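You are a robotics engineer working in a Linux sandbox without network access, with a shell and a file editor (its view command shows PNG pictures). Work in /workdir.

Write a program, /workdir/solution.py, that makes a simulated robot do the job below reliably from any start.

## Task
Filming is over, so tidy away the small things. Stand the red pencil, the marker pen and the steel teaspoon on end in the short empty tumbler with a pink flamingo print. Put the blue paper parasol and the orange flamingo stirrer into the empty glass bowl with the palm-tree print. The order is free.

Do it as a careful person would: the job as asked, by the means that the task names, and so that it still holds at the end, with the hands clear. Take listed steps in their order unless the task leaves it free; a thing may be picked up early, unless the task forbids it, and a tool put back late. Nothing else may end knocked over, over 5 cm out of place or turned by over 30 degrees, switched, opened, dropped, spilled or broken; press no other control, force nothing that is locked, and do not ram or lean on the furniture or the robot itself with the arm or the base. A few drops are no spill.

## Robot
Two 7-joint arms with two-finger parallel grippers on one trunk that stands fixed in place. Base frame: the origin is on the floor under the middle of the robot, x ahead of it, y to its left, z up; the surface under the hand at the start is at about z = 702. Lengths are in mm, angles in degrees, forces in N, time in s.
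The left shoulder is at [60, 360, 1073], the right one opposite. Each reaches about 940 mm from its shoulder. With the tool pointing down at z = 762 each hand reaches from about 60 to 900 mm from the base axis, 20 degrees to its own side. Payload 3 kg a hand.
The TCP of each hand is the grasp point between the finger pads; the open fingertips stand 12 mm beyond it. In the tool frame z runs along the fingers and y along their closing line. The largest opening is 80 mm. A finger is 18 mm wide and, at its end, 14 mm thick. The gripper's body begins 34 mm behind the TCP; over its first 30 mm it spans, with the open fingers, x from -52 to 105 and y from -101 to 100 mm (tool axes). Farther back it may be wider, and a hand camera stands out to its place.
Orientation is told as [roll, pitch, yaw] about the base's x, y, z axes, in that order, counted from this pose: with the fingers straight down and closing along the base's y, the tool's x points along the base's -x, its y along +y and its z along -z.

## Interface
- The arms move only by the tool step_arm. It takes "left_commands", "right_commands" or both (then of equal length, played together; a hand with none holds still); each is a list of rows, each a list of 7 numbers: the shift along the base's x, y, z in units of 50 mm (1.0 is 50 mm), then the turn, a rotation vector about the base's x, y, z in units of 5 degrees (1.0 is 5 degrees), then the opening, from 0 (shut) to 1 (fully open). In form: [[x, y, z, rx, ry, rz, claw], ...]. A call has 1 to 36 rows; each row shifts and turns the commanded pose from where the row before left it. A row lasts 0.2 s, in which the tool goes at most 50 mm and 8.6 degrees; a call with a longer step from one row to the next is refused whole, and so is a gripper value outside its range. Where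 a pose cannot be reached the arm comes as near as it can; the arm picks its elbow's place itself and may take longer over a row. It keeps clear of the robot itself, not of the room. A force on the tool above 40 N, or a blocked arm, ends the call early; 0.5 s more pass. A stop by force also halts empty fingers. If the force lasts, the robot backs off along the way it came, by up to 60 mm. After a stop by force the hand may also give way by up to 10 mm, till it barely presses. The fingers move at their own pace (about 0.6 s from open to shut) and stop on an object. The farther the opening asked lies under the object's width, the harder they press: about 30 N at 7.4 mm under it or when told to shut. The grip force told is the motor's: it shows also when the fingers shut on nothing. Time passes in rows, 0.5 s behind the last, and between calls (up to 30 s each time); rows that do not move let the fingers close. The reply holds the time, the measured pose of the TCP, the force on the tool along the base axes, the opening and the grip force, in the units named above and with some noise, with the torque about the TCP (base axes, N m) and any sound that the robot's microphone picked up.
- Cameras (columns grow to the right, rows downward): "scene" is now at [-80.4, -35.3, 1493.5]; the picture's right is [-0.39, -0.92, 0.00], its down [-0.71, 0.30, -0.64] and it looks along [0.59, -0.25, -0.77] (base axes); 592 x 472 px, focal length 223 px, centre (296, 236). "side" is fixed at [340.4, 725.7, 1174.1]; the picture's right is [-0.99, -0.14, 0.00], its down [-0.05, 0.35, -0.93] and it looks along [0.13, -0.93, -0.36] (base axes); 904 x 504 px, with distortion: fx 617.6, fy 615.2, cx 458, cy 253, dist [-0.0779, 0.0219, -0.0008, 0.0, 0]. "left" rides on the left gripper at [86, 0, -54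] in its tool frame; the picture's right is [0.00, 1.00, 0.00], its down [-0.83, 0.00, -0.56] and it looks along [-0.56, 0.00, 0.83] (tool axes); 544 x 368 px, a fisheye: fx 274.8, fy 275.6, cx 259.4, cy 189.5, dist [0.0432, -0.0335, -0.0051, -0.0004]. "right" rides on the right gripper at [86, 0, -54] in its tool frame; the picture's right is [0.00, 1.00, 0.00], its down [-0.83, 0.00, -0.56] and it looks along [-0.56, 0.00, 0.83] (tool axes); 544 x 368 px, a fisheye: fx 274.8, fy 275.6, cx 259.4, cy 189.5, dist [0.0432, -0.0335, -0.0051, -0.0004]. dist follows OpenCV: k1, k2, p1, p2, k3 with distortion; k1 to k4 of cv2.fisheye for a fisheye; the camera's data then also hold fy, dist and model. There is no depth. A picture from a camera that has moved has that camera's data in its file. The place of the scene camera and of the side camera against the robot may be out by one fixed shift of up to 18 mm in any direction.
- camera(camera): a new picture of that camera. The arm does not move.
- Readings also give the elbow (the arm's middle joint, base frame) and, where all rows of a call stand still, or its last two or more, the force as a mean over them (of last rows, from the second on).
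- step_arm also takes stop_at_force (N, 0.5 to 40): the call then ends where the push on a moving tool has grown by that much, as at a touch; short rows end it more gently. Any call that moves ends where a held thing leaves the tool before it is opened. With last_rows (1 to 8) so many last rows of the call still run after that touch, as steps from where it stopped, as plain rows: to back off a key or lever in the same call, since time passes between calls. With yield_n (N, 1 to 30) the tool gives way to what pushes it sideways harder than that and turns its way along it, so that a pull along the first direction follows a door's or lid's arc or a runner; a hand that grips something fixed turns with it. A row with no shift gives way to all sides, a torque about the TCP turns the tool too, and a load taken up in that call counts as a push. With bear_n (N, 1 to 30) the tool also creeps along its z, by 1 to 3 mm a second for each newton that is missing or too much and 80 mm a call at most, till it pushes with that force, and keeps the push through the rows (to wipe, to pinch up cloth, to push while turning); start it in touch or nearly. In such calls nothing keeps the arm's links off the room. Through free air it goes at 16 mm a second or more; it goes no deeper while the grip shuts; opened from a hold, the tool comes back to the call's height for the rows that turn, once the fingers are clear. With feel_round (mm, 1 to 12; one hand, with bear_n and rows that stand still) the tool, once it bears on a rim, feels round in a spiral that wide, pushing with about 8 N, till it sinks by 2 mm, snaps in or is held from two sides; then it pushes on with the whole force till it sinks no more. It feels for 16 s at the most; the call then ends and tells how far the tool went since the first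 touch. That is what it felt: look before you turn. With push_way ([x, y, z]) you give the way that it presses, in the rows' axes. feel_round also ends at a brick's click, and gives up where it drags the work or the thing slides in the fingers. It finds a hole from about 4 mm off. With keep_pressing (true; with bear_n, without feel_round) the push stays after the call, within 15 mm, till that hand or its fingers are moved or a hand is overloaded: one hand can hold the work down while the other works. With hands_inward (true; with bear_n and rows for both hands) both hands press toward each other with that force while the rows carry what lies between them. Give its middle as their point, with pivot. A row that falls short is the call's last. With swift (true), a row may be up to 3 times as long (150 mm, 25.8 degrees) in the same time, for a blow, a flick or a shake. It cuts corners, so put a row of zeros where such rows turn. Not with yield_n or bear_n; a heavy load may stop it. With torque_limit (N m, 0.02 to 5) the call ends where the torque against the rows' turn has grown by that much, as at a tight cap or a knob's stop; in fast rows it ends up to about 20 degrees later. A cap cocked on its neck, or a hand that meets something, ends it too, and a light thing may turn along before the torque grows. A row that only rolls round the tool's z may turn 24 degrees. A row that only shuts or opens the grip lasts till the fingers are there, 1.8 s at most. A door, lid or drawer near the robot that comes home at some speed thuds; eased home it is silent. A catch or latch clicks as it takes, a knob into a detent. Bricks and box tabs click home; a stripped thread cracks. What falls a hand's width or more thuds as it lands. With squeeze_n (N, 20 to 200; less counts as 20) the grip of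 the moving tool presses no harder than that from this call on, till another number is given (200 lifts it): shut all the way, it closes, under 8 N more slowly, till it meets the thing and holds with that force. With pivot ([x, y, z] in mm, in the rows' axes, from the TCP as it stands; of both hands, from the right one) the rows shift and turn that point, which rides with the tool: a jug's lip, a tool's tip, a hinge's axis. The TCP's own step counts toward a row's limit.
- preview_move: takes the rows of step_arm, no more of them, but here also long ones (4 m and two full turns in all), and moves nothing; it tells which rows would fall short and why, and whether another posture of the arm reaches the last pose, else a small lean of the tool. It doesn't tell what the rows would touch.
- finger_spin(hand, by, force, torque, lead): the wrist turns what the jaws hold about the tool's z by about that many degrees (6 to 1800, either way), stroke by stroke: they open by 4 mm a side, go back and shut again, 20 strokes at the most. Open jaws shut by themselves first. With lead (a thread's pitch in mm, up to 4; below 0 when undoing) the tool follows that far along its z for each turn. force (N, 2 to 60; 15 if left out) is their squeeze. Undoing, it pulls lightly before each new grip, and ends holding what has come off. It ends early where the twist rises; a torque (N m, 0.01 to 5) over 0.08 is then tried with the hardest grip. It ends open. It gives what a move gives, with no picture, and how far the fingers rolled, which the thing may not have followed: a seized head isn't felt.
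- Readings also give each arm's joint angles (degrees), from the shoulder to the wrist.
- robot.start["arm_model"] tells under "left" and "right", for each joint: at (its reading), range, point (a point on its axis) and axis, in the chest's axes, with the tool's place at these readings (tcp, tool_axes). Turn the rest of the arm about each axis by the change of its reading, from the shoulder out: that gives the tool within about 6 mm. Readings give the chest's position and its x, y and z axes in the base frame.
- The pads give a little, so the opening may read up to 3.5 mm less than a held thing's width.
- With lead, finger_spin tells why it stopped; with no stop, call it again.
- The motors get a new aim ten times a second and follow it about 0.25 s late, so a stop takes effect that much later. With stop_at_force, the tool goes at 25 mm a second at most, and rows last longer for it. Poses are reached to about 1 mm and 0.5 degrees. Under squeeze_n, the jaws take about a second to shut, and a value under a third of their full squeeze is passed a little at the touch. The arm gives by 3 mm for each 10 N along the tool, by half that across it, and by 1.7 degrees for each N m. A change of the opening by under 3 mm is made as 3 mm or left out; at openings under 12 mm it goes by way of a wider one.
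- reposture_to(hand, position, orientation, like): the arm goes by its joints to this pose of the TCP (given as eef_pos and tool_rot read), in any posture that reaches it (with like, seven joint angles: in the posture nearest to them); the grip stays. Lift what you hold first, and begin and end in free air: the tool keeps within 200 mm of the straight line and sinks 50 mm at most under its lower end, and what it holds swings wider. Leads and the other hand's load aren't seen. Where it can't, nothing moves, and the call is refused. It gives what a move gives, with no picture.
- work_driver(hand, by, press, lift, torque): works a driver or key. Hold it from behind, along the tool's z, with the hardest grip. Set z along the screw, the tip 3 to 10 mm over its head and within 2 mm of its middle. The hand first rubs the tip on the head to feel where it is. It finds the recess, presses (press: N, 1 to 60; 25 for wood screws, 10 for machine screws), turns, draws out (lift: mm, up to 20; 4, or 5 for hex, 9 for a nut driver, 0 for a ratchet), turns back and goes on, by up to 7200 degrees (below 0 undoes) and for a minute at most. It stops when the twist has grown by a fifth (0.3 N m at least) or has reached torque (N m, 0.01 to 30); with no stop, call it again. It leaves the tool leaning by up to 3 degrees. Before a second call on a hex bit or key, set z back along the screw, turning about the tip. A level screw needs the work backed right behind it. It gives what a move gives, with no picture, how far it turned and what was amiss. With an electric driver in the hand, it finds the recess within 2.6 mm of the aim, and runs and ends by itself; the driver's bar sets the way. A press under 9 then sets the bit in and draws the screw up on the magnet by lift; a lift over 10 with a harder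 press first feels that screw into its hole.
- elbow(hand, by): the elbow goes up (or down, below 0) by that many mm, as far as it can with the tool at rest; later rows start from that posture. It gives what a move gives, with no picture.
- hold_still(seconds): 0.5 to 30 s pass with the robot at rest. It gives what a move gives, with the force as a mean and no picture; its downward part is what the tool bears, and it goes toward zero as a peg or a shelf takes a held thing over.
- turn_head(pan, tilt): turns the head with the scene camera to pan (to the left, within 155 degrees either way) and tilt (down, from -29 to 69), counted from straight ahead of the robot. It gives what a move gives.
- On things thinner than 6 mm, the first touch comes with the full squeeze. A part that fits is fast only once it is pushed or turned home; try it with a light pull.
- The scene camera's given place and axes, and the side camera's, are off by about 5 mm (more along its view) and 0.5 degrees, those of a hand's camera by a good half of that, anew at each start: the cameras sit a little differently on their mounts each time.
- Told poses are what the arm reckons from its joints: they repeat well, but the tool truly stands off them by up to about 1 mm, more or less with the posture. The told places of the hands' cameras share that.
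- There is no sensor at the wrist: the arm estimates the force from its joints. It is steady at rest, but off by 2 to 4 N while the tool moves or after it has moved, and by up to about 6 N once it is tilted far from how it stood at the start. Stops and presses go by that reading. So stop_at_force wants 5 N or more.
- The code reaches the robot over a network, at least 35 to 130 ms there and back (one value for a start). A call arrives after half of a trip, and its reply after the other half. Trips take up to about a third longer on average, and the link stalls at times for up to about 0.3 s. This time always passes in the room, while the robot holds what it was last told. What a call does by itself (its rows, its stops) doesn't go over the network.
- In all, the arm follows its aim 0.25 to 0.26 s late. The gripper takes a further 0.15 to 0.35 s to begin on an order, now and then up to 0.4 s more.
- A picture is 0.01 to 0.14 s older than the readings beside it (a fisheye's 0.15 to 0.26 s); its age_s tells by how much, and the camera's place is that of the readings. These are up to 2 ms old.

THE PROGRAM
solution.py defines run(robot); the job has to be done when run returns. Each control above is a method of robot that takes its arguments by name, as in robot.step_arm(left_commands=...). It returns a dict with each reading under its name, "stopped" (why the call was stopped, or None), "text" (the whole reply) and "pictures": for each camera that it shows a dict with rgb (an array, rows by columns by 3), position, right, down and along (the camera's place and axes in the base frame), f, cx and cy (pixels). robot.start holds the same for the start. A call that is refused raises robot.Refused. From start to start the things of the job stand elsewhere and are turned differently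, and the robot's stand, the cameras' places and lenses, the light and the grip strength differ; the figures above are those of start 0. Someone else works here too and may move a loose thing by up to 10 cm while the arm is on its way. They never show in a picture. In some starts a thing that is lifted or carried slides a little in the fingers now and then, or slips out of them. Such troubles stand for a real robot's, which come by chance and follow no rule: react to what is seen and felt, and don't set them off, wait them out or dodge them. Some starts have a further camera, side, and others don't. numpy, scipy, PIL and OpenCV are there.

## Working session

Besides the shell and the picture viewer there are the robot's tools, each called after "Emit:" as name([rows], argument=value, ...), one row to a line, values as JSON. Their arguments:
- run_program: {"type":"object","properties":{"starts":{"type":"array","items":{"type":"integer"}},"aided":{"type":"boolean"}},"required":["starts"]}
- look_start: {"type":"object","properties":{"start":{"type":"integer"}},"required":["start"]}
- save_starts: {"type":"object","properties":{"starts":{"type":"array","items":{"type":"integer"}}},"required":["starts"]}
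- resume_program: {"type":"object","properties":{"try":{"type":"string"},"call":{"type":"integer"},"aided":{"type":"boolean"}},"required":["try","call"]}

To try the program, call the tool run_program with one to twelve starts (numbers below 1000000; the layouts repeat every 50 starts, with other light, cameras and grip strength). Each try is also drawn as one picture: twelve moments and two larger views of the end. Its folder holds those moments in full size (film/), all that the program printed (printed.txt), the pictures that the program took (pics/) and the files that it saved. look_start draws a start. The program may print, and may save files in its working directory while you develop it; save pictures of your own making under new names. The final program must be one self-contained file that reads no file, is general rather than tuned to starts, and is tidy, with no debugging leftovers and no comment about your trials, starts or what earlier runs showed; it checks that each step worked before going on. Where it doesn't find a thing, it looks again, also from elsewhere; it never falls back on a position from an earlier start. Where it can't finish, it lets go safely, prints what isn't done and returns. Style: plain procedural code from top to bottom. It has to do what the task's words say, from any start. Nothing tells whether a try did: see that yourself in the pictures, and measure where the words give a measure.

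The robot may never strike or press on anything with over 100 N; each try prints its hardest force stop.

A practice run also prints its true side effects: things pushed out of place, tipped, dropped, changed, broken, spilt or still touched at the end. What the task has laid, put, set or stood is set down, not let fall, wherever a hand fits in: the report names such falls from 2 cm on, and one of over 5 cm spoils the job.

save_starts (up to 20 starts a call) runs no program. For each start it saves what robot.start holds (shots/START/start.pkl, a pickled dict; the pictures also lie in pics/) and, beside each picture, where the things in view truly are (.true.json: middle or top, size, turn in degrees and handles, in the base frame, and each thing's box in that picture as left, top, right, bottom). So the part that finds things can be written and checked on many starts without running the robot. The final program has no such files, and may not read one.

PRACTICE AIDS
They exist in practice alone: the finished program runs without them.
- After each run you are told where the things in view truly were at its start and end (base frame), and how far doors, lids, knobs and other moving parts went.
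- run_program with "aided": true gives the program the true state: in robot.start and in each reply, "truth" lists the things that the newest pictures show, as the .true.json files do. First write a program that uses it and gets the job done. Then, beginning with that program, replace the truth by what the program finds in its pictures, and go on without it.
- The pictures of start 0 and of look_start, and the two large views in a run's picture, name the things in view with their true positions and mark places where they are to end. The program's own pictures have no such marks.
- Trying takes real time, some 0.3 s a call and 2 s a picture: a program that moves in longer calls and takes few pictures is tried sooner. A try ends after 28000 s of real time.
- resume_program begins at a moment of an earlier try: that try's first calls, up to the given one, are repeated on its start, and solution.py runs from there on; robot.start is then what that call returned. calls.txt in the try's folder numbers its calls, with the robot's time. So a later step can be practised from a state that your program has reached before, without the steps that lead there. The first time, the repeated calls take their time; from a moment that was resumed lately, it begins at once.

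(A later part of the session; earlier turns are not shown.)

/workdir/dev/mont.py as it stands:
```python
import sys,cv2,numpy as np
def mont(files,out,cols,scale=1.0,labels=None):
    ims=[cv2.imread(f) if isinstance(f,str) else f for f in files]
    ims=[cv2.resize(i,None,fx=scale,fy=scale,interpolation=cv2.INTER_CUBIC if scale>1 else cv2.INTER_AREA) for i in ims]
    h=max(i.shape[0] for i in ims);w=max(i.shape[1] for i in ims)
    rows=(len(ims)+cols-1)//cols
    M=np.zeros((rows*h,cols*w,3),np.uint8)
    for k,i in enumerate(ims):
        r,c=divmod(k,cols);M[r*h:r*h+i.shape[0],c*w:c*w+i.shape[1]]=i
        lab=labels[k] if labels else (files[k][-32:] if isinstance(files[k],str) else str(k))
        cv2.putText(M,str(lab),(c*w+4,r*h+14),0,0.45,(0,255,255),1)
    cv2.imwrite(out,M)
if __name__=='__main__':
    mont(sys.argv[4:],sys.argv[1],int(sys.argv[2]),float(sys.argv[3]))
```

```bash
cd /workdir && cat src/80_job* && cat dev/t_lift.py && cat dev/ld.py
```

```text
# ---------------------------------------------------------------- picking up and putting down

def lower(job, hand, p, R, slack):
    """Feels its way to a pose; gives how far short of it something stopped the tool."""
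    short = norm(pose(job, hand)[0] - p)
    for _ in range(3):
        before = short
        follow(job, hand, [(p, R)], 2 if short < 25 else 5, stop_at_force=6)
        short = norm(pose(job, hand)[0] - p)
        if short <= slack or before - short < 4:
            break
    return short


def stand_before(job, hand, target):
    """Goes to the pose from which a grip or a place is approached; tells whether the forearm has room to go on."""
    arm, p, R = job['arms'][hand], target['p'][None], target['R'][None]
    q = inverse(arm, p + target['before'], R, target['q'])[0][0]
    if not travel(job, hand, p[0] + target['before'], R[0], q):
        return False
    note(job, 'FOREARM', joints(job, hand)) if room(job, link_balls(arm, inverse(arm, p, R, joints(job, hand))[0]))[0] < 10 else None
    return room(job, link_balls(arm, inverse(arm, p, R, joints(job, hand))[0]))[0] > 0


def shut_on(job, hand, width):
    """Shuts the fingers in short steps, as their tips may drag on the table; gives the opening that is left."""
    while job['gap'][hand] - 7 > max(width + 4, 12):
        set_gap(job, hand, job['gap'][hand] - 7)
    return set_gap(job, hand, 0)


def pick_up(job, thing, plan):
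    """Grips a thing and lifts it; tells whether it is in the hand."""
    hand, kind, p, R = plan['hand'], thing['kind'], plan['p'], plan['R']
    job['gap'][hand] = plan['gap']
    if not stand_before(job, hand, plan):
        job['misses'][kind].append(plan)
        return False
    if not still_there(job, hand, thing):
        return False
    follow(job, hand, [(p + 0.3 * plan['before'], R)], 14)
    slack = 3 + 4 * plan['touch']
    if lower(job, hand, p - UP * plan['touch'], R, slack) <= slack:
        width = shut_on(job, hand, plan['width'])
        note(job, 'grip', kind, width, 'for', plan['width'], (pose(job, hand)[0] - p).round(1))
        if 0.6 < width < plan['width'] + 5:
            job['hold'][hand] = {**plan['hold'], 'gap': width + 14}
            del job['things'][kind]
            for share, pace in ((0.15, 6), (0.85, 16)):
                if holding(job, hand):
                    shift(job, hand, share * plan['after'], pace)
            return holding(job, hand)
        set_gap(job, hand, plan['gap'])
    job['misses'][kind].append(plan)
    note(job, 'NO GRIP', (pose(job, hand)[0] - p).round(1))
    follow(job, hand, [(p + plan['before'], R)], 14)
    return False


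def let_go(job, hand, place, where):
    """Opens the fingers a little, draws them back and lifts the hand away."""
    if holding(job, hand):
        release(job, hand, where)
    set_gap(job, hand, max(14, job['now'][hand + '_finger_gap'] + 12))
    p, R = pose(job, hand)
    follow(job, hand, [(p + place['after'], R), (p + place['after'] + 60 * UP, R)], 14)


def watch_hold(job, hand):
    """Looks with the other hand at the held thing and the vessel under it; tells whether the vessel is seen."""
    hold, (p, R), views = job['hold'][hand], pose(job, hand), []
    name = GOAL[hold['kind']]
    points = np.vstack([p + along(hold, np.linspace(0, LENGTH[hold['kind']], 7)) @ R.T,
                        job['rims'][name][:3] - np.outer([0, 20, 40], UP)])
    for _ in range(4):
        views.append(look_at(job, other(hand), points[np.argsort(points[:, 2])], views, R[:, 1]))
        if track_vessel(job, name, views[-1:]) or track_vessel(job, name, views):
            check_hold(job, hand, views[-1], photograph(job, hand))
            return True
    return False


def vessel_moved(job, name, hand):
    score, moved, witnesses = sight_vessel(job, name, [photograph(job, hand)])
    note(job, 'VESSEL MOVED', round(score, 2), moved.round(), witnesses) if score > 0.18 and norm(moved) > 12 else None
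    return score > 0.18 and norm(moved) > 12 and witnesses > 0


def set_down_inside(job, hand, place):
    """Lowers the held thing into its vessel and lets go; lifts it again if it is blocked or the vessel has gone."""
    kind = job['hold'][hand]['kind']
    shift(job, hand, -22 * UP, 12)
    short = lower(job, hand, place['p'], place['R'], 15)
    note(job, 'lowered, short', round(short, 1))
    if not holding(job, hand) or short < 18 and not vessel_moved(job, GOAL[kind], other(hand)):
        let_go(job, hand, place, GOAL[kind])
        job['put_in'].add(kind)
    else:
        follow(job, hand, [(place['p'] + place['before'], place['R'])], 10)


def put_in_vessel(job, hand):
    """Holds the thing over its vessel till a look shows that nothing has changed much, then sets it down inside."""
    hold, checked, blocked, unreached = job['hold'][hand], None, [], []
    for _ in range(8):
        ends, ways, cost = stances(job, hold['kind'])
        for end in blocked:
            cost = cost + 3 * ramp(norm(ends - end), 20, 8)
        places = places_in_vessel(job, hand, hold, (ends, ways, cost))
        if not len(places['cost']):
            return
        for q in unreached:
            places['cost'] += 5 * (np.abs(places['q'] - q).max(1) < 35)
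        change = np.abs(places['q'] - checked['q']).max(1) if checked else np.full(len(places['cost']), 99)
        best = np.argmin(places['cost'] + (change / 8).clip(0, 3))
        place = pick_rows(places, best)
        note(job, 'place', hold['kind'], 'cost %.1f tilt %d az %d change %d' % (place['cost'], lean_of(-place['R'][:, 2]), azimuth_of(place['R'][:, 2]), change[best])) if change[best] > 8 else None
        if change[best] < 12 and follow(job, hand, [(place['p'] + place['before'], place['R'])], 14):
            set_down_inside(job, hand, place)
            blocked.append(place['end'])
        elif not (park(job, other(hand)) and stand_before(job, hand, place)) and holding(job, hand):
            checked = None
            unreached.append(place['q'])
            continue
        if not holding(job, hand) or len(blocked) == 3 or not watch_hold(job, hand):
            return
        checked = place


def put_on_table(job, hand):
    """Lays the held thing on a free spot of the table."""
    park(job, other(hand))
    job['shifts'][job['hold'][hand]['kind']] += 1
    places = places_on_table(job, hand, job['hold'][hand])
    for row in range(0, min(len(places['cost']), 40), 10):
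        place = pick_rows(places, row)
        if holding(job, hand) and stand_before(job, hand, place):
            shift(job, hand, -50 * UP, 16)
            lower(job, hand, place['p'], place['R'], 5)
            let_go(job, hand, place, 'table')


def rake(job, thing, plan):
    """Sweeps a thing nearer with shut fingers."""
    hand = plan['hand']
    job['gap'][hand] = 0
    if stand_before(job, hand, plan) and still_there(job, hand, thing) and shift(job, hand, -40 * UP, 14):
        if lower(job, hand, plan['p'], plan['R'], 5) < 10:
            follow(job, hand, [rake_poses(job, plan, share) for share in np.linspace(0.1, 1, 10)], 5)
            thing.update(foot=thing['foot'] + 40 * plan['way'], seen=False)
        shift(job, hand, 90 * UP)


def move_once(job, thing):
    """One attempt to bring a thing to its vessel, or nearer to it; tells whether there was a way to try."""
    plan = plan_move(job, thing) or thing['where'] == 'table' and plan_rake(job, thing)
    note(job, 'PLAN', thing['kind'], *([plan['hand'], plan['goal']] + ['%s %.3g' % (k, plan[k]) for k in ('cost', 'total', 'z', 'tilt', 'flip', 'gap') if k in plan] if plan else ['NONE']))
    if not plan:
        return False
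    hand = plan['hand']
    park(job, other(hand))
    if plan['goal'] == 'nearer':
        rake(job, thing, plan)
    elif pick_up(job, thing, plan):
        if plan['goal'] != 'table':
            put_in_vessel(job, hand)
        if holding(job, hand):
            put_on_table(job, hand)
    return True


# ---------------------------------------------------------------- the job

def is_done(job, kind):
    thing = job['things'].get(kind)
    return bool(thing) and thing['seen'] and thing['where'] == GOAL[kind]


def put_away(job, kind):
    """Looks and moves in turn, till a look shows the thing in its vessel or doesn't show it at all."""
    for moves_left in range(7, -1, -1):
        if kind not in job['things'] or not look_for(job, kind) or is_done(job, kind) or not moves_left:
            return
        if job['shifts'][kind] > 4 or not move_once(job, job['things'][kind]):
            return


def tidy(job):
    """Surveys and puts away in turn; after the first survey, even a faint likeness earns a close look."""
    views = [photograph(job, hand) for hand in HANDS] + survey(job, SURVEY_ASIDE[0])
    job['mount'], job['table'], job['corners'] = calibrate(views)
    del views[:len(HANDS)]
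    job['area'] = np.clip(job['corners'] + [[-120, -120], [120, 60]], *TABLE_SEARCH)
    for number, aside in enumerate(SURVEY_ASIDE):
        take_stock(job, views or survey(job, aside), 0.25 if number else 0.5)
        views.clear()
        for kind in GOAL if all(name in job['rims'] for name in VESSELS) else ():
            if not any(job['hold'].values()) and not is_done(job, kind):
                put_away(job, kind)
        if all(is_done(job, kind) for kind in GOAL) or any(job['hold'].values()):
            return


def clear_hands(job):
    """Sets down whatever is still held, and takes both hands out of the way."""
    for hand in HANDS:
        if holding(job, hand):
            put_on_table(job, hand)
    for hand in HANDS:
        park(job, hand)


def run(robot):
    warnings.simplefilter('ignore')
    job = {'robot': robot, 'now': robot.start, 'arms': {hand: arm_model(robot.start, hand) for hand in HANDS},
           'gap': dict.fromkeys(HANDS, 80), 'hold': dict.fromkeys(HANDS), 'mount': dict.fromkeys(HANDS, np.zeros(6)),
           'table': NOMINAL_TABLE, 'rims': {}, 'things': {}, 'leaves': [], 'put_in': set(),
           'shifts': dict.fromkeys(GOAL, 0), 'doubted': [], 'ruled_out': {kind: [] for kind in GOAL},
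           'misses': {kind: [] for kind in GOAL}}
    try:
        tidy(job)
    except robot.Refused as refusal:
        print('The robot refused a call:', refusal)
    clear_hands(job)
    left = [f'the {kind} is not seen in the {GOAL[kind]}' for kind in GOAL if not is_done(job, kind)]
    print('Not done: ' + ', '.join(left) if left else 'All put away.')
import sys; sys.path.insert(0,'/workdir/dev')
import ld; from ld import *
ld.note=lambda *a:None
for d in sorted(glob.glob('/workdir/runs/0[123]*_start*')):
    if not os.path.exists(d+'/log.pkl') or int(os.path.basename(d)[:3])<19: continue
    try: log=pickle.load(open(d+'/log.pkl','rb'))
    except Exception: continue
    for e in log:
        if e['name']!='pick_up' or 'out' not in e: continue
        th,pl=e['args'];job=e['job']
        if th['where']!='table' or abs(th['axes'][2,2])>=.5 or job['now']['t']>900: continue
        g=lifting_room(job,th,{k:pl[k][None] for k in('p','R','straight','after')})[0]
        if g<10:
            n=plan_move(job,th)
            print(os.path.basename(d),int(job['now']['t']),th['kind'],'room %.0f cost %.1f skew %d ->'%(g,pl['cost'],pl['skew']),n and (n['hand'],n['goal'],'cost %.1f total %.1f skew %d z %d tilt %d room %.0f'%(n['cost'],n['total'],n['skew'],n['z'],n['tilt'],lifting_room(job,th,{k:n[k][None] for k in('p','R','straight','after')})[0])),flush=True)
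import glob,pickle,sys,time,numpy as np,os
np.set_printoptions(precision=2,suppress=True,linewidth=200)
sys.path.insert(0,'/workdir/dev')
from mont import mont
for f in sorted(glob.glob('/workdir/src/*.py')): exec(compile(open(f).read(),f,'exec'))
warnings.simplefilter('ignore')
def truth_of(t):
    T={}
    for x in t:
        if x['name']=='flamingo tumbler' and x['centre'][0]>900: continue
        T[x['name']]=x
    return T
def tool_of(c):
    A=np.array([c['right'],c['down'],c['along']]).T;B=np.array([[0,1,0],[-.83,0,-.56],[-.56,0,.83]]).T
    R=A@np.linalg.inv(B);return np.array(c['position'])-R@CAMERA,R
import cam
class Run:
    def __init__(s,d):
        s.d=d if os.path.isdir(d) else glob.glob('/workdir/runs/'+d+'*')[0]
        s.log=pickle.load(open(s.d+'/log.pkl','rb'));s.files=sorted(f for f in glob.glob(s.d+'/pics/*.png') if not os.path.basename(f).startswith('000'))
        s.vs={e['pic']:e for e in s.log if e['name']=='view'};s.truth={e['pic']:truth_of(e['truth'] or []) for e in s.log if e['name']=='truth'}
        s.mount=[e for e in s.log if 'job' in e][-1]['job']['mount'];s.cache={}
    def view(s,i):
        if i not in s.cache:
            e=s.vs[i];s.cache[i]=blanked(make_view(cam.load(s.files[i-1]),e['hand'],s.mount[e['hand']]),e['balls']);s.cache[i]['id']=i
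        return s.cache[i]
    def un(s,x):
        if isinstance(x,tuple) and len(x)==2 and isinstance(x[0],str) and x[0]=='view': return s.view(x[1])
        if isinstance(x,list): return [s.un(y) for y in x]
        return x
    def calls(s,name): return [e for e in s.log if e['name']==name]
    def true(s,kind,pic):
        for i in range(pic,0,-1):
            if NAMES[kind] in s.truth[i]: return s.truth[i][NAMES[kind]]
NAMES={'pencil':'pencil','marker':'marker pen','teaspoon':'teaspoon','parasol':'paper cocktail parasol','stirrer':'flamingo stirrer','tumbler':'flamingo tumbler','bowl':'medium palm-print bowl'}
def surveys(only=None):
    for f in sorted(glob.glob('/workdir/runs/00[78]_*/survey.pkl')):
        n=int(f.split('start')[1].split('/')[0])
        if only and n not in only: continue
        v,t,s=pickle.load(open(f,'rb'))
        views=[blanked(make_view(c,h,np.zeros(6)),placed(hand_balls(80)[:14]+[0,0,0,3],*tool_of(c))) for h,c in v]
        cf=f[:-4]+'_cal2.pkl'
        if os.path.exists(cf):
            e,z,c=pickle.load(open(cf,'rb'))
            for w in views: mounted(w,e[w['hand']])
        else:
            t0=time.time();e,z,c=calibrate(views);print(n,z,c.round().tolist(),time.time()-t0);pickle.dump((e,z,c),open(cf,'wb'))
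        s['corners']=c
        yield n,views,z,truth_of(t),s
```

```bash
cd /workdir && cat src/00_head* src/10_things* src/40_arms* src/60_move*
```

```text
"""Stands the pencil, the marker and the teaspoon in the flamingo tumbler; puts parasol and stirrer in the palm bowl.

The hands' cameras survey the table, which also calibrates them. Then, for each thing in turn: look closely, plan a
grip together with a way into the vessel, pick it up, check it with the other hand's camera, set it down, look again.
Lengths are in mm and angles in degrees. The dict `job` holds all that is known; p and R are a tool's place and axes.
"""
import itertools
import warnings

import cv2
import numpy as np
from scipy import fft, ndimage
from scipy.optimize import least_squares
from scipy.spatial import cKDTree
from scipy.spatial.transform import Rotation

HANDS = ('left', 'right')
NOMINAL_TABLE = 702.
TABLE_SEARCH = np.array([[200., -520.], [1000., 420.]])  # the corners of the stretch that is searched
FLOOR = 8.  # a vessel's floor over the table
PLATFORM = 180., 745.  # the robot's own stand: up to this x, and this high
UNSURVEYED = -620., 330.  # to the right of this y, the arms stay this far over the table
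FINGER_BALLS = 14  # so many of the hand's balls are its fingers
KNOB_GAP = 16  # the opening with which the knob on top of the parasol is approached
CAMERA = np.array([86., 0., -54.])  # in the tool's axes
UP = np.array([0., 0., 1.])
TOOL_DOWN = np.diag([-1., 1., -1.])


# ---------------------------------------------------------------- geometry

def dot(a, b):
    return np.sum(a * b, -1)


def norm(v):
    return np.linalg.norm(v, axis=-1)


def unit(v):
    v = np.asarray(v, float)
    return v / np.maximum(norm(v), 1e-9)[..., None]


def ramp(value, zero, one):
    return np.clip((value - zero) / (one - zero), 0, 1)


def rotation(vector):
    return Rotation.from_rotvec(vector, degrees=True).as_matrix()


def rotation_vector(matrix):
    return Rotation.from_matrix(matrix).as_rotvec(degrees=True)


def direction(azimuth, lean=90.):
    """The unit vector that leans from straight up toward the azimuth."""
    azimuth, lean = np.broadcast_arrays(np.radians(azimuth), np.radians(lean))
    return np.stack([np.cos(azimuth) * np.sin(lean), np.sin(azimuth) * np.sin(lean), np.cos(lean)], -1)


def azimuth_of(v):
    return np.degrees(np.arctan2(v[..., 1], v[..., 0]))


def lean_of(v):
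    return np.degrees(np.arccos(np.clip(unit(v)[..., 2], -1, 1)))


def frame(z, x):
    """Axes with this z, and with x as near to the given one as it can be."""
    z = unit(z)
    x, z = np.broadcast_arrays(unit(x - z * dot(x, z)[..., None]), z)
    return np.stack([x, np.cross(z, x), z], -1)


def tool_pose(azimuth, tilt, spin=0.):
    """Fingers tilted from straight down toward the azimuth; at spin 180 the camera is on that side."""
    azimuth, tilt, spin = np.broadcast_arrays(*[np.asarray(a, float) for a in (azimuth, tilt, spin)])
    return Rotation.from_euler('ZYZ', np.stack([azimuth, 180 - tilt, spin], -1), degrees=True).as_matrix()


def combinations(*choices):
    return np.array(list(itertools.product(*choices)), float).T
# ---------------------------------------------------------------- what the things look like
# A thing's own z runs from its foot to its head. A probe is a spot on or beside the thing:
# x, y, z in its own axes, an offset across it as a camera sees it, a weight and a colour map.

def band(start, end, colour, radius, radius_at_end=None):
    """Probes for a stretch of one colour: it counts on the stretch, and against it to either side."""
    count = max(1, round((end - start) / 6))
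    probes = []
    for share in (np.arange(count) + 0.5) / count:
        z, r = start + share * (end - start), radius + share * ((radius_at_end or radius) - radius)
        probes += [(0, 0, z, side * across, weight, colour)
                   for side in (-1, 1) for across, weight in ((max(0.5 * r, r - 4), 1), (r + 3, -0.7))]
    return probes


def border(z, colour, inward):
    """Probes for the place where a colour ends."""
    return [(0, 0, z + inward * 2.5, 0, 1.5, colour), (0, 0, z - inward * 2.5, 0, -1.5, colour)]


def canopy_probes():
    rings = (20, 0.5), (27, 1), (29.5, 1), (31.5, -1), (34, -1)
    return [(r * np.cos(a), r * np.sin(a), 93.5 - r * 11 / 30.5, 0, weight, 'blue')
            for a in np.radians(np.arange(0, 360, 12)) for r, weight in rings]


def flamingo_probes():
    outline = [(-8.5, 166), (-8.5, 172), (-2, 174), (4, 172), (8, 166), (9, 159), (5, 155), (-2, 155), (-7, 160),
               (0, 164), (-7.5, 178), (-5, 184), (-5.5, 189), (-2, 194), (3, 192), (4.5, 188)]
    return [(x, 0, z, 0, 2, 'orange') for x, z in outline] + border(196, 'orange', -1)


def spoon_probes():
    bowl = band(3, 18, 'steel', 8, 14) + band(18, 42, 'steel', 14, 8)
    beyond = [(0, 0, z, 0, -2.5, 'steel') for z in (-18, -12, -7, 147, 152, 158)]
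    probes = 2 * bowl + band(48, 138, 'steel', 2.5, 5) + border(0, 'steel', 1) + border(140, 'steel', -1) + beyond
    return [(x, np.interp(z, [0, 45, 55, 80, 120, 140], [1, 2, 5, 2, -5, -4]), z, *rest) for x, _, z, *rest in probes]


# Each thing: its probes, and its shape as balls (z, radius) with straight runs between them.
THINGS = {
    'parasol': {'probes': canopy_probes() + band(0, 60, 'steel', 1), 'shape': [(1, 1), (99, 1.5)]},
    'stirrer': {'probes': band(4, 152, 'red', 2.2) + flamingo_probes(),
                'shape': [(3, 3), (150, 2.5), (164, 11), (188, 8)]},
    'teaspoon': {'probes': spoon_probes(), 'shape': [(7, 7), (21, 14), (48, 5), (135, 5)]},
    'marker': {'probes': band(0, 47, 'black', 9) + band(49, 126, 'white', 9) + border(0, 'grey', 1)
               + border(48, 'white', 1) + border(127, 'white', -1) + border(135, 'grey', -1),
               'shape': [(9, 9), (126, 9)]},
    'pencil': {'probes': band(12, 148, 'red', 3.7) + band(150, 162, 'grey', 3.7)
               + border(12, 'red', 1) + border(148, 'red', -1),
               'shape': [(3, 3), (168, 4)]},
    'straw': {'probes': band(150, 228, 'white', 3) + border(230, 'white', -1), 'shape': [(3, 3), (227, 3)]},
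}
LENGTH = {kind: sum(thing['shape'][-1]) for kind, thing in THINGS.items()}
EITHER_END = ('marker', 'pencil')
# The things with a showy head: its colour, its width and its z.
HEADS = {'parasol': ('blue', 42, 86), 'stirrer': ('orange', 18, 165)}
LYING_HEIGHT = {'parasol': 18, 'stirrer': 3, 'teaspoon': 7, 'marker': 9, 'pencil': 3.5}

# Where each thing may be gripped: z, the width there, the height over its axis as it lies,
# and the costs of that grip while the thing lies and while it stands.
GRIPS = {
    'parasol': [(106.5, 2.5, 0, 0, 0), (45, 2, 0, 2, 2), (22, 2, 0, 2, 1.5)],
    'stirrer': [(177, 20, 0, np.inf, 0), (164.5, 20, 0, np.inf, 1.5),
                (136, 4.5, 0, 0.5, 1), (110, 4.5, 0, 0.8, 1.5), (80, 4.5, 0, 0.5, 1)],
    'teaspoon': [(114, 8.5, -4, 3, 0), (100, 7.5, -1.5, 1, 0), (90, 7, 0, 0, 0), (75, 6, 2.5, 0.3, 0),
                 (60, 5, 4.5, 0.5, 0), (22, 29, 0, 1, 1)],
    'marker': [(118, 18, 0, 0, 0), (105, 18, 0, 0.3, 0), (70, 18, 0, 0.5, 0), (20, 18, 0, 0.3, 0)],
    'pencil': [(138, 7.4, 0, 0, 0), (122, 7.4, 0, 0.2, 0), (86, 7.4, 0, 0.5, 0), (45, 7.4, 0, 0.2, 0),
               (28, 7.4, 0, 0.2, 0)],
}
GOAL = {'parasol': 'bowl', 'stirrer': 'bowl', 'teaspoon': 'tumbler', 'marker': 'tumbler', 'pencil': 'tumbler'}

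# How a thing may be put into the bowl: its leans, and how far its foot is behind and beside the middle.
STANCES = {'parasol': ((25, 35, 45, 55, 105, 120, 135, 150), (30, 55), (0,)), 'stirrer': ((55,), (40,), (0, -18, 18))}

# The task's vessels: rim radius, height and the colour of the print.
VESSELS = {'tumbler': (35.5, 85, 'pink'), 'bowl': (85, 81, 'green')}
OPEN_VESSELS = ('tumbler', 'bowl', 'glass')

# Poses from which the hands see the whole table: x, y, height over it, azimuth, tilt, spin.
SURVEY = {'left': [(340, 150, 310, 0, -25, 0), (520, 90, 310, 0, -20, 0), (600, 140, 320, 0, 0, 90),
                   (740, 220, 310, 0, 30, 180), (760, 70, 310, -15, 35, 180)],
          'right': [(340, -230, 310, 0, -25, 0), (520, -170, 310, 0, -20, 0), (600, -140, 320, 0, 0, 90),
                    (740, -300, 310, 0, 30, 180), (760, -150, 310, 15, 35, 180)]}
SURVEY_ASIDE = (0, 0), (-50, 70), (-20, -70), (-90, 0)  # each further survey looks from other places
# ---------------------------------------------------------------- the arms' reach and room

def arm_model(start, hand):
    model = start['arm_model'][hand]
    axes, origin = np.array(start['chest axes']).T, np.array(start['chest position'])
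    return {'at': np.array(model['at']), 'range': np.array(model['range']),
            'point': np.array(model['point']) @ axes.T + origin, 'axis': unit(model['axis']) @ axes.T,
            'tcp': axes @ model['tcp'] + origin, 'tool': axes @ np.array(model['tool_axes']).T}


def forward(arm, q):
    """For rows of joint angles: the tool's place and axes, and each joint's place and axis."""
    turn, shift = np.tile(np.eye(3), (len(q), 1, 1)), np.zeros((len(q), 3))
    points, axes = [], []
    for j in range(7):
        points.append(turn @ arm['point'][j] + shift)
        axes.append(turn @ arm['axis'][j])
        turn = turn @ rotation(np.outer(q[:, j] - arm['at'][j], arm['axis'][j]))
        shift = points[-1] - turn @ arm['point'][j]
    return turn @ arm['tcp'] + shift, turn @ arm['tool'], np.stack(points, 1), np.stack(axes, 1)


def inverse(arm, p, R, seed=None):
    """Joint angles for rows of tool poses, and how awkward each is: infinitely, if it is out of reach."""
    low, high = arm['range'][:, 0] + 5, arm['range'][:, 1] - 5
    low[3] = 30
    if seed is None:
        q = np.tile([0., 40, 0, 95, 0, 45, 0], (len(p), 1))
        q[:, 0] = azimuth_of(p - arm['point'][0]) * np.sign(arm['axis'][0, 2])
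        _, R1, _, axes = forward(arm, q)
        twist = R1.transpose(0, 2, 1) @ R
        roll = np.degrees(np.arctan2(twist[:, 1, 0] - twist[:, 0, 1], twist[:, 0, 0] + twist[:, 1, 1]))
        q[:, 6] = roll * dot(axes[:, 6], R1[:, :, 2])
        low[6], high[6] = -720, 720
    else:
        q = np.array(np.broadcast_to(seed, (len(p), 7)))
    for step in range(40):
        if step == 18 and seed is None:
            middle = arm['range'][6].mean()
            q[:, 6] = (q[:, 6] - middle + 180) % 360 + middle - 180
            low[6], high[6] = arm['range'][6] + [5, -5]
        p1, R1, points, axes = forward(arm, q)
        miss = np.hstack([p - p1, 200 * np.radians(rotation_vector(R @ R1.transpose(0, 2, 1)))])
        ease = np.where((q <= low) | (q >= high), 0.3, 1) * [1, 1, 0.5, 1, 1, 1, 1]
        J = np.concatenate([np.cross(axes, p1[:, None] - points), 200 * axes], 2) * ease[..., None]
        damped = J.transpose(0, 2, 1) @ J + 60 * np.eye(6)
        change = np.degrees(J @ np.linalg.solve(damped, miss[..., None]))[..., 0] * ease
        q = np.clip(q + change / np.maximum(1, np.abs(change).max(1, keepdims=True) / 15), low, high)
    awkward = (1.5 * np.exp(-np.minimum(q - low, high - q) / 10).sum(1) + (q[:, 2] / 50) ** 2 + (q[:, 4] / 110) ** 4)
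    return q, np.where(norm(miss) < 1, awkward, np.inf)


def hand_balls(gap):
    """The hand as balls (x, y, z, radius) in the tool's axes; the fingers' balls come first."""
    finger = [(0, 7, 3, 10), (0, 11, -12, 12), (0, 16, -26, 13)] + [(x, y, 9.5, 3) for x in (-7, 7) for y in (2, 12)]
    return np.array([(x, side * (gap / 2 + y), z, radius) for side in (-1, 1) for x, y, z, radius in finger]
                    + [(x, y, -46, 13) for x in (-10, 10) for y in range(-88, 89, 16)]
                    + [(0, y, -76, 32) for y in range(-69, 70, 23)]
                    + [(-36, 0, -56, 20), (-36, 0, -72, 20), (86, 0, -61, 24), (60, 0, -82, 18), (40, 0, -92, 16),
                       (0, 0, -130, 55), (0, 0, -170, 50), (0, 0, -207, 50)]
                    + [(*(60 * direction(a)[:2]), -128, 25) for a in range(0, 360, 45)], float)


def thing_balls(kind):
    shape = np.array(THINGS[kind]['shape'], float)
    z = np.linspace(shape[0, 0], shape[-1, 0], int(LENGTH[kind] / 6))
    balls = [(0, 0, height, np.interp(height, *shape.T)) for height in z]
    if kind == 'parasol':
        balls += [(*(r * direction(a)[:2]), 93 - r / 3, 4) for r in (10, 20, 30) for a in range(0, 360, 450 // r)]
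    return np.array(balls)


def placed(balls, p, R):
    """Balls given in the axes R at p, in the base frame; p and R may be rows."""
    centres = np.asarray(p)[..., None, :] + balls[:, :3] @ np.swapaxes(R, -1, -2)
    return np.concatenate([centres, np.broadcast_to(balls[:, 3:], centres.shape[:-1] + (1,))], -1)


def body(thing):
    """A thing's balls where it is."""
    return placed(thing_balls(thing['kind']), thing['foot'], thing['axes'])


def link_balls(arm, q):
    """The forearm, which bulges to the inner side of the wrist, as balls."""
    _, _, points, axes = forward(arm, q)
    inward = -np.sign(arm['point'][0, 1]) * axes[:, 5]
    wrist, back = points[:, 4], unit(axes[:, 4] * dot(points[:, 3] - points[:, 4], axes[:, 4])[:, None])
    balls = [(points[:, 3] + share * (wrist - points[:, 3]), 65) for share in np.linspace(0, 1, 7)]
    balls += [(wrist + up * back + aside * inward, radius)
              for up, aside, radius in ((0, 85, 60), (60, 85, 48), (120, 70, 46), (180, 35, 55), (240, 0, 60))]
    return np.stack([np.c_[centres, np.full(len(q), radius)] for centres, radius in balls], 1)


def gaps_to(balls, others):
    distance, nearest = cKDTree(others[:, :3]).query(balls[..., :3], distance_upper_bound=220)
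    return np.minimum(distance - np.append(others[:, 3], 0)[nearest], 150) - balls[..., 3]


def room(job, balls, without=None, on_table=0):
    """For each row of balls, its least gap to anything known; the first on_table balls may touch the table."""
    x, y, z, radius = np.moveaxis(balls, -1, 0)
    gaps = z - job['table'] - radius
    gaps[..., :on_table] = 100
    for beside, top in ((x - PLATFORM[0], PLATFORM[1]), (y - UNSURVEYED[0], job['table'] + UNSURVEYED[1])):
        gaps = np.minimum(gaps, np.hypot(beside.clip(0), (z - top).clip(0)) - radius)
    for name, rim in job['rims'].items():
        beside = norm(balls[..., :2] - rim[:2]) - wall_radius(rim, job['table'], z)
        beside = np.abs(beside + 1.5) - 1.5 if name in OPEN_VESSELS else beside
        gaps = np.minimum(gaps, np.hypot(beside.clip(0), (z - rim[2]).clip(0)) - radius)
    others = [body(thing) for kind, thing in job['things'].items() if kind != without]
    for group in others + [job['leaves']]:
        if len(group):
            gaps = np.minimum(gaps, gaps_to(balls, group))
    return gaps.min(-1)


def tightness(gap, least=2., scale=9.):
    """A cost that grows as a gap shrinks, and is infinite under the least gap."""
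    return np.where(gap < least, np.inf, 4 * np.exp(-(gap - least).clip(0) / scale))
# ---------------------------------------------------------------- moving and looking

# Detours of a route: how far up, how far toward the shoulder, and how soon after the route's ends.
DETOURS = ((0, 0, 1), (40, 0, 4), (80, 0, 4), (60, 60, 5), (130, 0, 5), (110, 110, 6), (190, 0, 6), (100, 0, 30),
           (60, 150, 6), (180, 180, 6), (200, 0, 30))


def pose(job, hand):
    now = job['now']
    return (np.array(now[hand + '_eef_pos'], float),
            Rotation.from_euler('xyz', now[hand + '_tool_rot'], degrees=True).as_matrix() @ TOOL_DOWN)


def joints(job, hand):
    return np.array(job['now'][hand + '_joint angles'], float)


def other(hand):
    return HANDS[1 - HANDS.index(hand)]


def follow(job, hand, path, pace=30., rest=0, **options):
    """Goes through the poses at pace mm a row; tells whether the tool got to the last one."""
    (p0, R0), rows, claw = pose(job, hand), [], float(job['gap'][hand]) / 80
    for p, R in path:
        shift, turn = p - p0, rotation_vector(R @ R0.T)
        count = int(max(1, np.ceil(norm(shift) / pace), np.ceil(norm(turn) / min(8, pace / 3))))
        rows += [[*map(float, shift / count / 50), *map(float, turn / count / 5), claw]] * count
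        p0, R0 = p, R
    rows += [[0] * 6 + [claw]] * rest
    for first in range(0, len(rows), 36):
        job['now'] = job['robot'].step_arm(**{hand + '_commands': rows[first:first + 36]}, **options)
        if job['now']['stopped']:
            note(job, hand, 'STOP', job['now']['stopped'][:110], 'short', (p0 - pose(job, hand)[0]).round(1))
            return False
    p, R = pose(job, hand)
    if norm(p - p0) > 3 or norm(rotation_vector(R @ R0.T)) > 2: note(job, hand, 'OFF', (p - p0).round(1), norm(rotation_vector(R @ R0.T)).round(1), joints(job, hand))
    return norm(p - p0) < 3 and norm(rotation_vector(R @ R0.T)) < 2


def shift(job, hand, by, pace=20., **options):
    p, R = pose(job, hand)
    return follow(job, hand, [(p + by, R)], pace, **options)


def set_gap(job, hand, gap):
    """Moves the fingers, waits for them, and gives the opening that they reach."""
    job['gap'][hand] = gap
    for _ in range(3):
        follow(job, hand, [], rest=5)
        if not job['now']['stopped']:
            break
    return job['now'][hand + '_finger_gap']


def release(job, hand, where):
    """Notes that the held thing has left the hand, and where it is to be looked for."""
    hold, (p, R) = job['hold'][hand], pose(job, hand)
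    job['things'][hold['kind']] = {'kind': hold['kind'], 'where': where, 'foot': p + R @ hold['foot'],
                                   'axes': R @ hold['axes'], 'seen': False}
    job['hold'][hand] = None


def holding(job, hand):
    """Whether the fingers still stand on the thing that they took."""
    hold, (p, R) = job['hold'][hand], pose(job, hand)
    if hold and job['now'][hand + '_finger_gap'] < 0.6:
        ends = p + along(hold, np.array([0, LENGTH[hold['kind']]])) @ R.T
        note(job, 'LOST', hold['kind'], p.round())
        release(job, hand, vessel_at(job, ends[ends[:, 2].argmin()]))
    return job['hold'][hand] is not None


def load_balls(job, hand):
    """The hand and what it holds."""
    hold = job['hold'][hand]
    return np.vstack([hand_balls(max(job['gap'][hand], 20))] + ([body(hold)] if hold else []))


def arm_balls(job, hand, tool_balls):
    """An arm as it stands now, with these balls at its tool."""
    return np.vstack([placed(tool_balls, *pose(job, hand)), link_balls(job['arms'][hand], joints(job, hand)[None])[0]])


def arm_room(job, hand, p, R, q):
    """For rows of poses, the least gap from this arm to the things, and to the other arm less a margin."""
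    second = arm_balls(job, other(hand), load_balls(job, other(hand)))
    if job['hold'][other(hand)]:
        second = np.vstack([second, second - [0, 0, 60, 0], second - [0, 0, 125, 0]])
    balls = np.concatenate([placed(load_balls(job, hand), p, R), link_balls(job['arms'][hand], q)], 1)
    return np.minimum(room(job, balls), gaps_to(balls, second).min(-1) - 30)


def route(job, hand, p, R, q):
    """Poses that turn all joints evenly to q, with as much of a detour as it takes; and the room or reach they lack."""
    arm, q0, (p0, R0), routes = job['arms'][hand], joints(job, hand), pose(job, hand), []
    share = np.linspace(0, 1, int(max(np.abs(q - q0).max() / 6, norm(p - p0) / 35)) + 4)
    angles = q0 + np.outer(share, q - q0)
    even, turns = forward(arm, angles)[:2]
    even += np.outer(1 - share, p0 - even[0]) + np.outer(share, p - even[-1])
    turns[0], turns[-1] = R0, R
    gaps = arm_room(job, hand, even, turns, angles)
    wanted = np.minimum(30, np.minimum(gaps[0] + 0.1 * norm(even - p0), gaps[-1] + 0.1 * norm(even - p)) - 3)
    inward = unit((arm['point'][0] - even) * [1, 1, 0])
    for rise, pull, steep in DETOURS:
        path = even + (rise * UP + pull * inward) * np.clip(steep * np.minimum(share, 1 - share), 0, 1)[:, None]
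        reached = inverse(arm, path, turns, angles)[0] if rise else angles
        short = (norm(forward(arm, reached)[0] - path)[1:-1].max() - 1).clip(0) if rise else 0
        lack = (wanted - arm_room(job, hand, path, turns, reached)).max().clip(0) + short
        routes.append((list(zip(path[1:], turns[1:])), lack))
        if lack == 0:
            break
    return min(routes, key=lambda found: found[1])


def travel(job, hand, p, R, q):
    """Goes through free air to a pose, and tries again from where it is if it falls short; a slip ends it."""
    held = holding(job, hand)
    for _ in range(3):
        path, lack = route(job, hand, p, R, q)
        note(job, hand, 'route lacks', round(lack, 1)) if lack > 8 else None
        arrived = lack < 22 and follow(job, hand, path, 28 if held else 42, rest=2)
        if holding(job, hand) != held:
            return False
        if arrived:
            return True
        shift(job, hand, 40 * UP)
    return False


def go_to(job, hand, p, R):
    q, awkward = inverse(job['arms'][hand], np.array([p], float), R[None])
    return np.isfinite(awkward[0]) and travel(job, hand, np.array(p, float), R, q[0])


def park(job, hand):
    side = 1 if hand == 'left' else -1
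    spot = np.array([380., 560 * side, job['table'] + 380])
    return norm(pose(job, hand)[0] - spot) < 10 or go_to(job, hand, spot, tool_pose(20 * side, 0))


def in_the_way(job, hand):
    """The other arm, as what a hand's camera can't see through."""
    return arm_balls(job, other(hand), hand_balls(job['now'][other(hand) + '_finger_gap']))


def photograph(job, hand):
    fingers = placed(hand_balls(job['now'][hand + '_finger_gap'])[:FINGER_BALLS] + [0, 0, 0, 3], *pose(job, hand))
    picture = job['robot'].camera(camera=hand)['pictures'][hand]
    return blanked(make_view(picture, hand, job['mount'][hand]), np.vstack([fingers, in_the_way(job, hand)]))


def look_at(job, hand, points, unlike=(), facing=None):
    """A picture of a row of points: square to the row, from another side than the unlike views, and along facing."""
    azimuth, lean, distance, spin = combinations(
        range(0, 360, 20), (3, 20, 35, 50, 62), (230, 290, 380), range(0, 360, 60))
    target, back = points.mean(0), direction(azimuth, lean)
    eyes, R = target + back * distance[:, None], tool_pose(azimuth + 180, lean, spin) @ rotation([0, 15, 0])
    p, screens = eyes - R @ CAMERA, [in_the_way(job, hand)]
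    if target[2] < job['table'] + 60:
        screens += [rim - [0, 0, 25, 0] for rim in job['rims'].values() if norm(rim[:2] - target[:2]) > rim[3]]
    cost = (distance / 75 + (lean / 60) ** 2 + (lean_of(-R[:, :, 2]) / 60) ** 4
            + (norm(p - pose(job, hand)[0]) / 500) ** 2 + 3 * (back @ unit(points[-1] - points[0])) ** 4
            + 8 * hidden(eyes, points, np.vstack(screens)).mean(1))
    for view in unlike:
        cost += 5 * ramp(back @ unit(view['position'] - target), 0.7, 0.95)
    if facing is not None:
        cost += 4 * ramp(np.abs(back @ facing), 0.7, 0.1)
    cost[placed(hand_balls(job['gap'][hand]), p, R)[..., 2].min(1) < job['table'] + 130] = np.inf
    found = add_reach(job, hand, {'p': p, 'R': R, 'cost': cost}, 700)
    if len(found['cost']):
        found['cost'] += (np.abs(found['q'] - joints(job, hand)).max(1) / 120
                          + tightness(arm_room(job, hand, found['p'], found['R'], found['q']), 25, 15))
        for _ in range(8):
            best = pick_rows(found, found['cost'].argmin())
            if np.isfinite(best['cost']) and route(job, hand, best['p'], best['R'], best['q'])[1] < 5:
                note(job, 'look', hand, 'cost %.1f' % best['cost']) if best['cost'] > 11 else None
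                travel(job, hand, best['p'], best['R'], best['q'])
                break
            found['cost'][np.abs(found['q'] - best['q']).max(1) < 35] += 20
    return photograph(job, hand)


def nearer_hand(point):
    return 'left' if point[1] > -60 else 'right'
```

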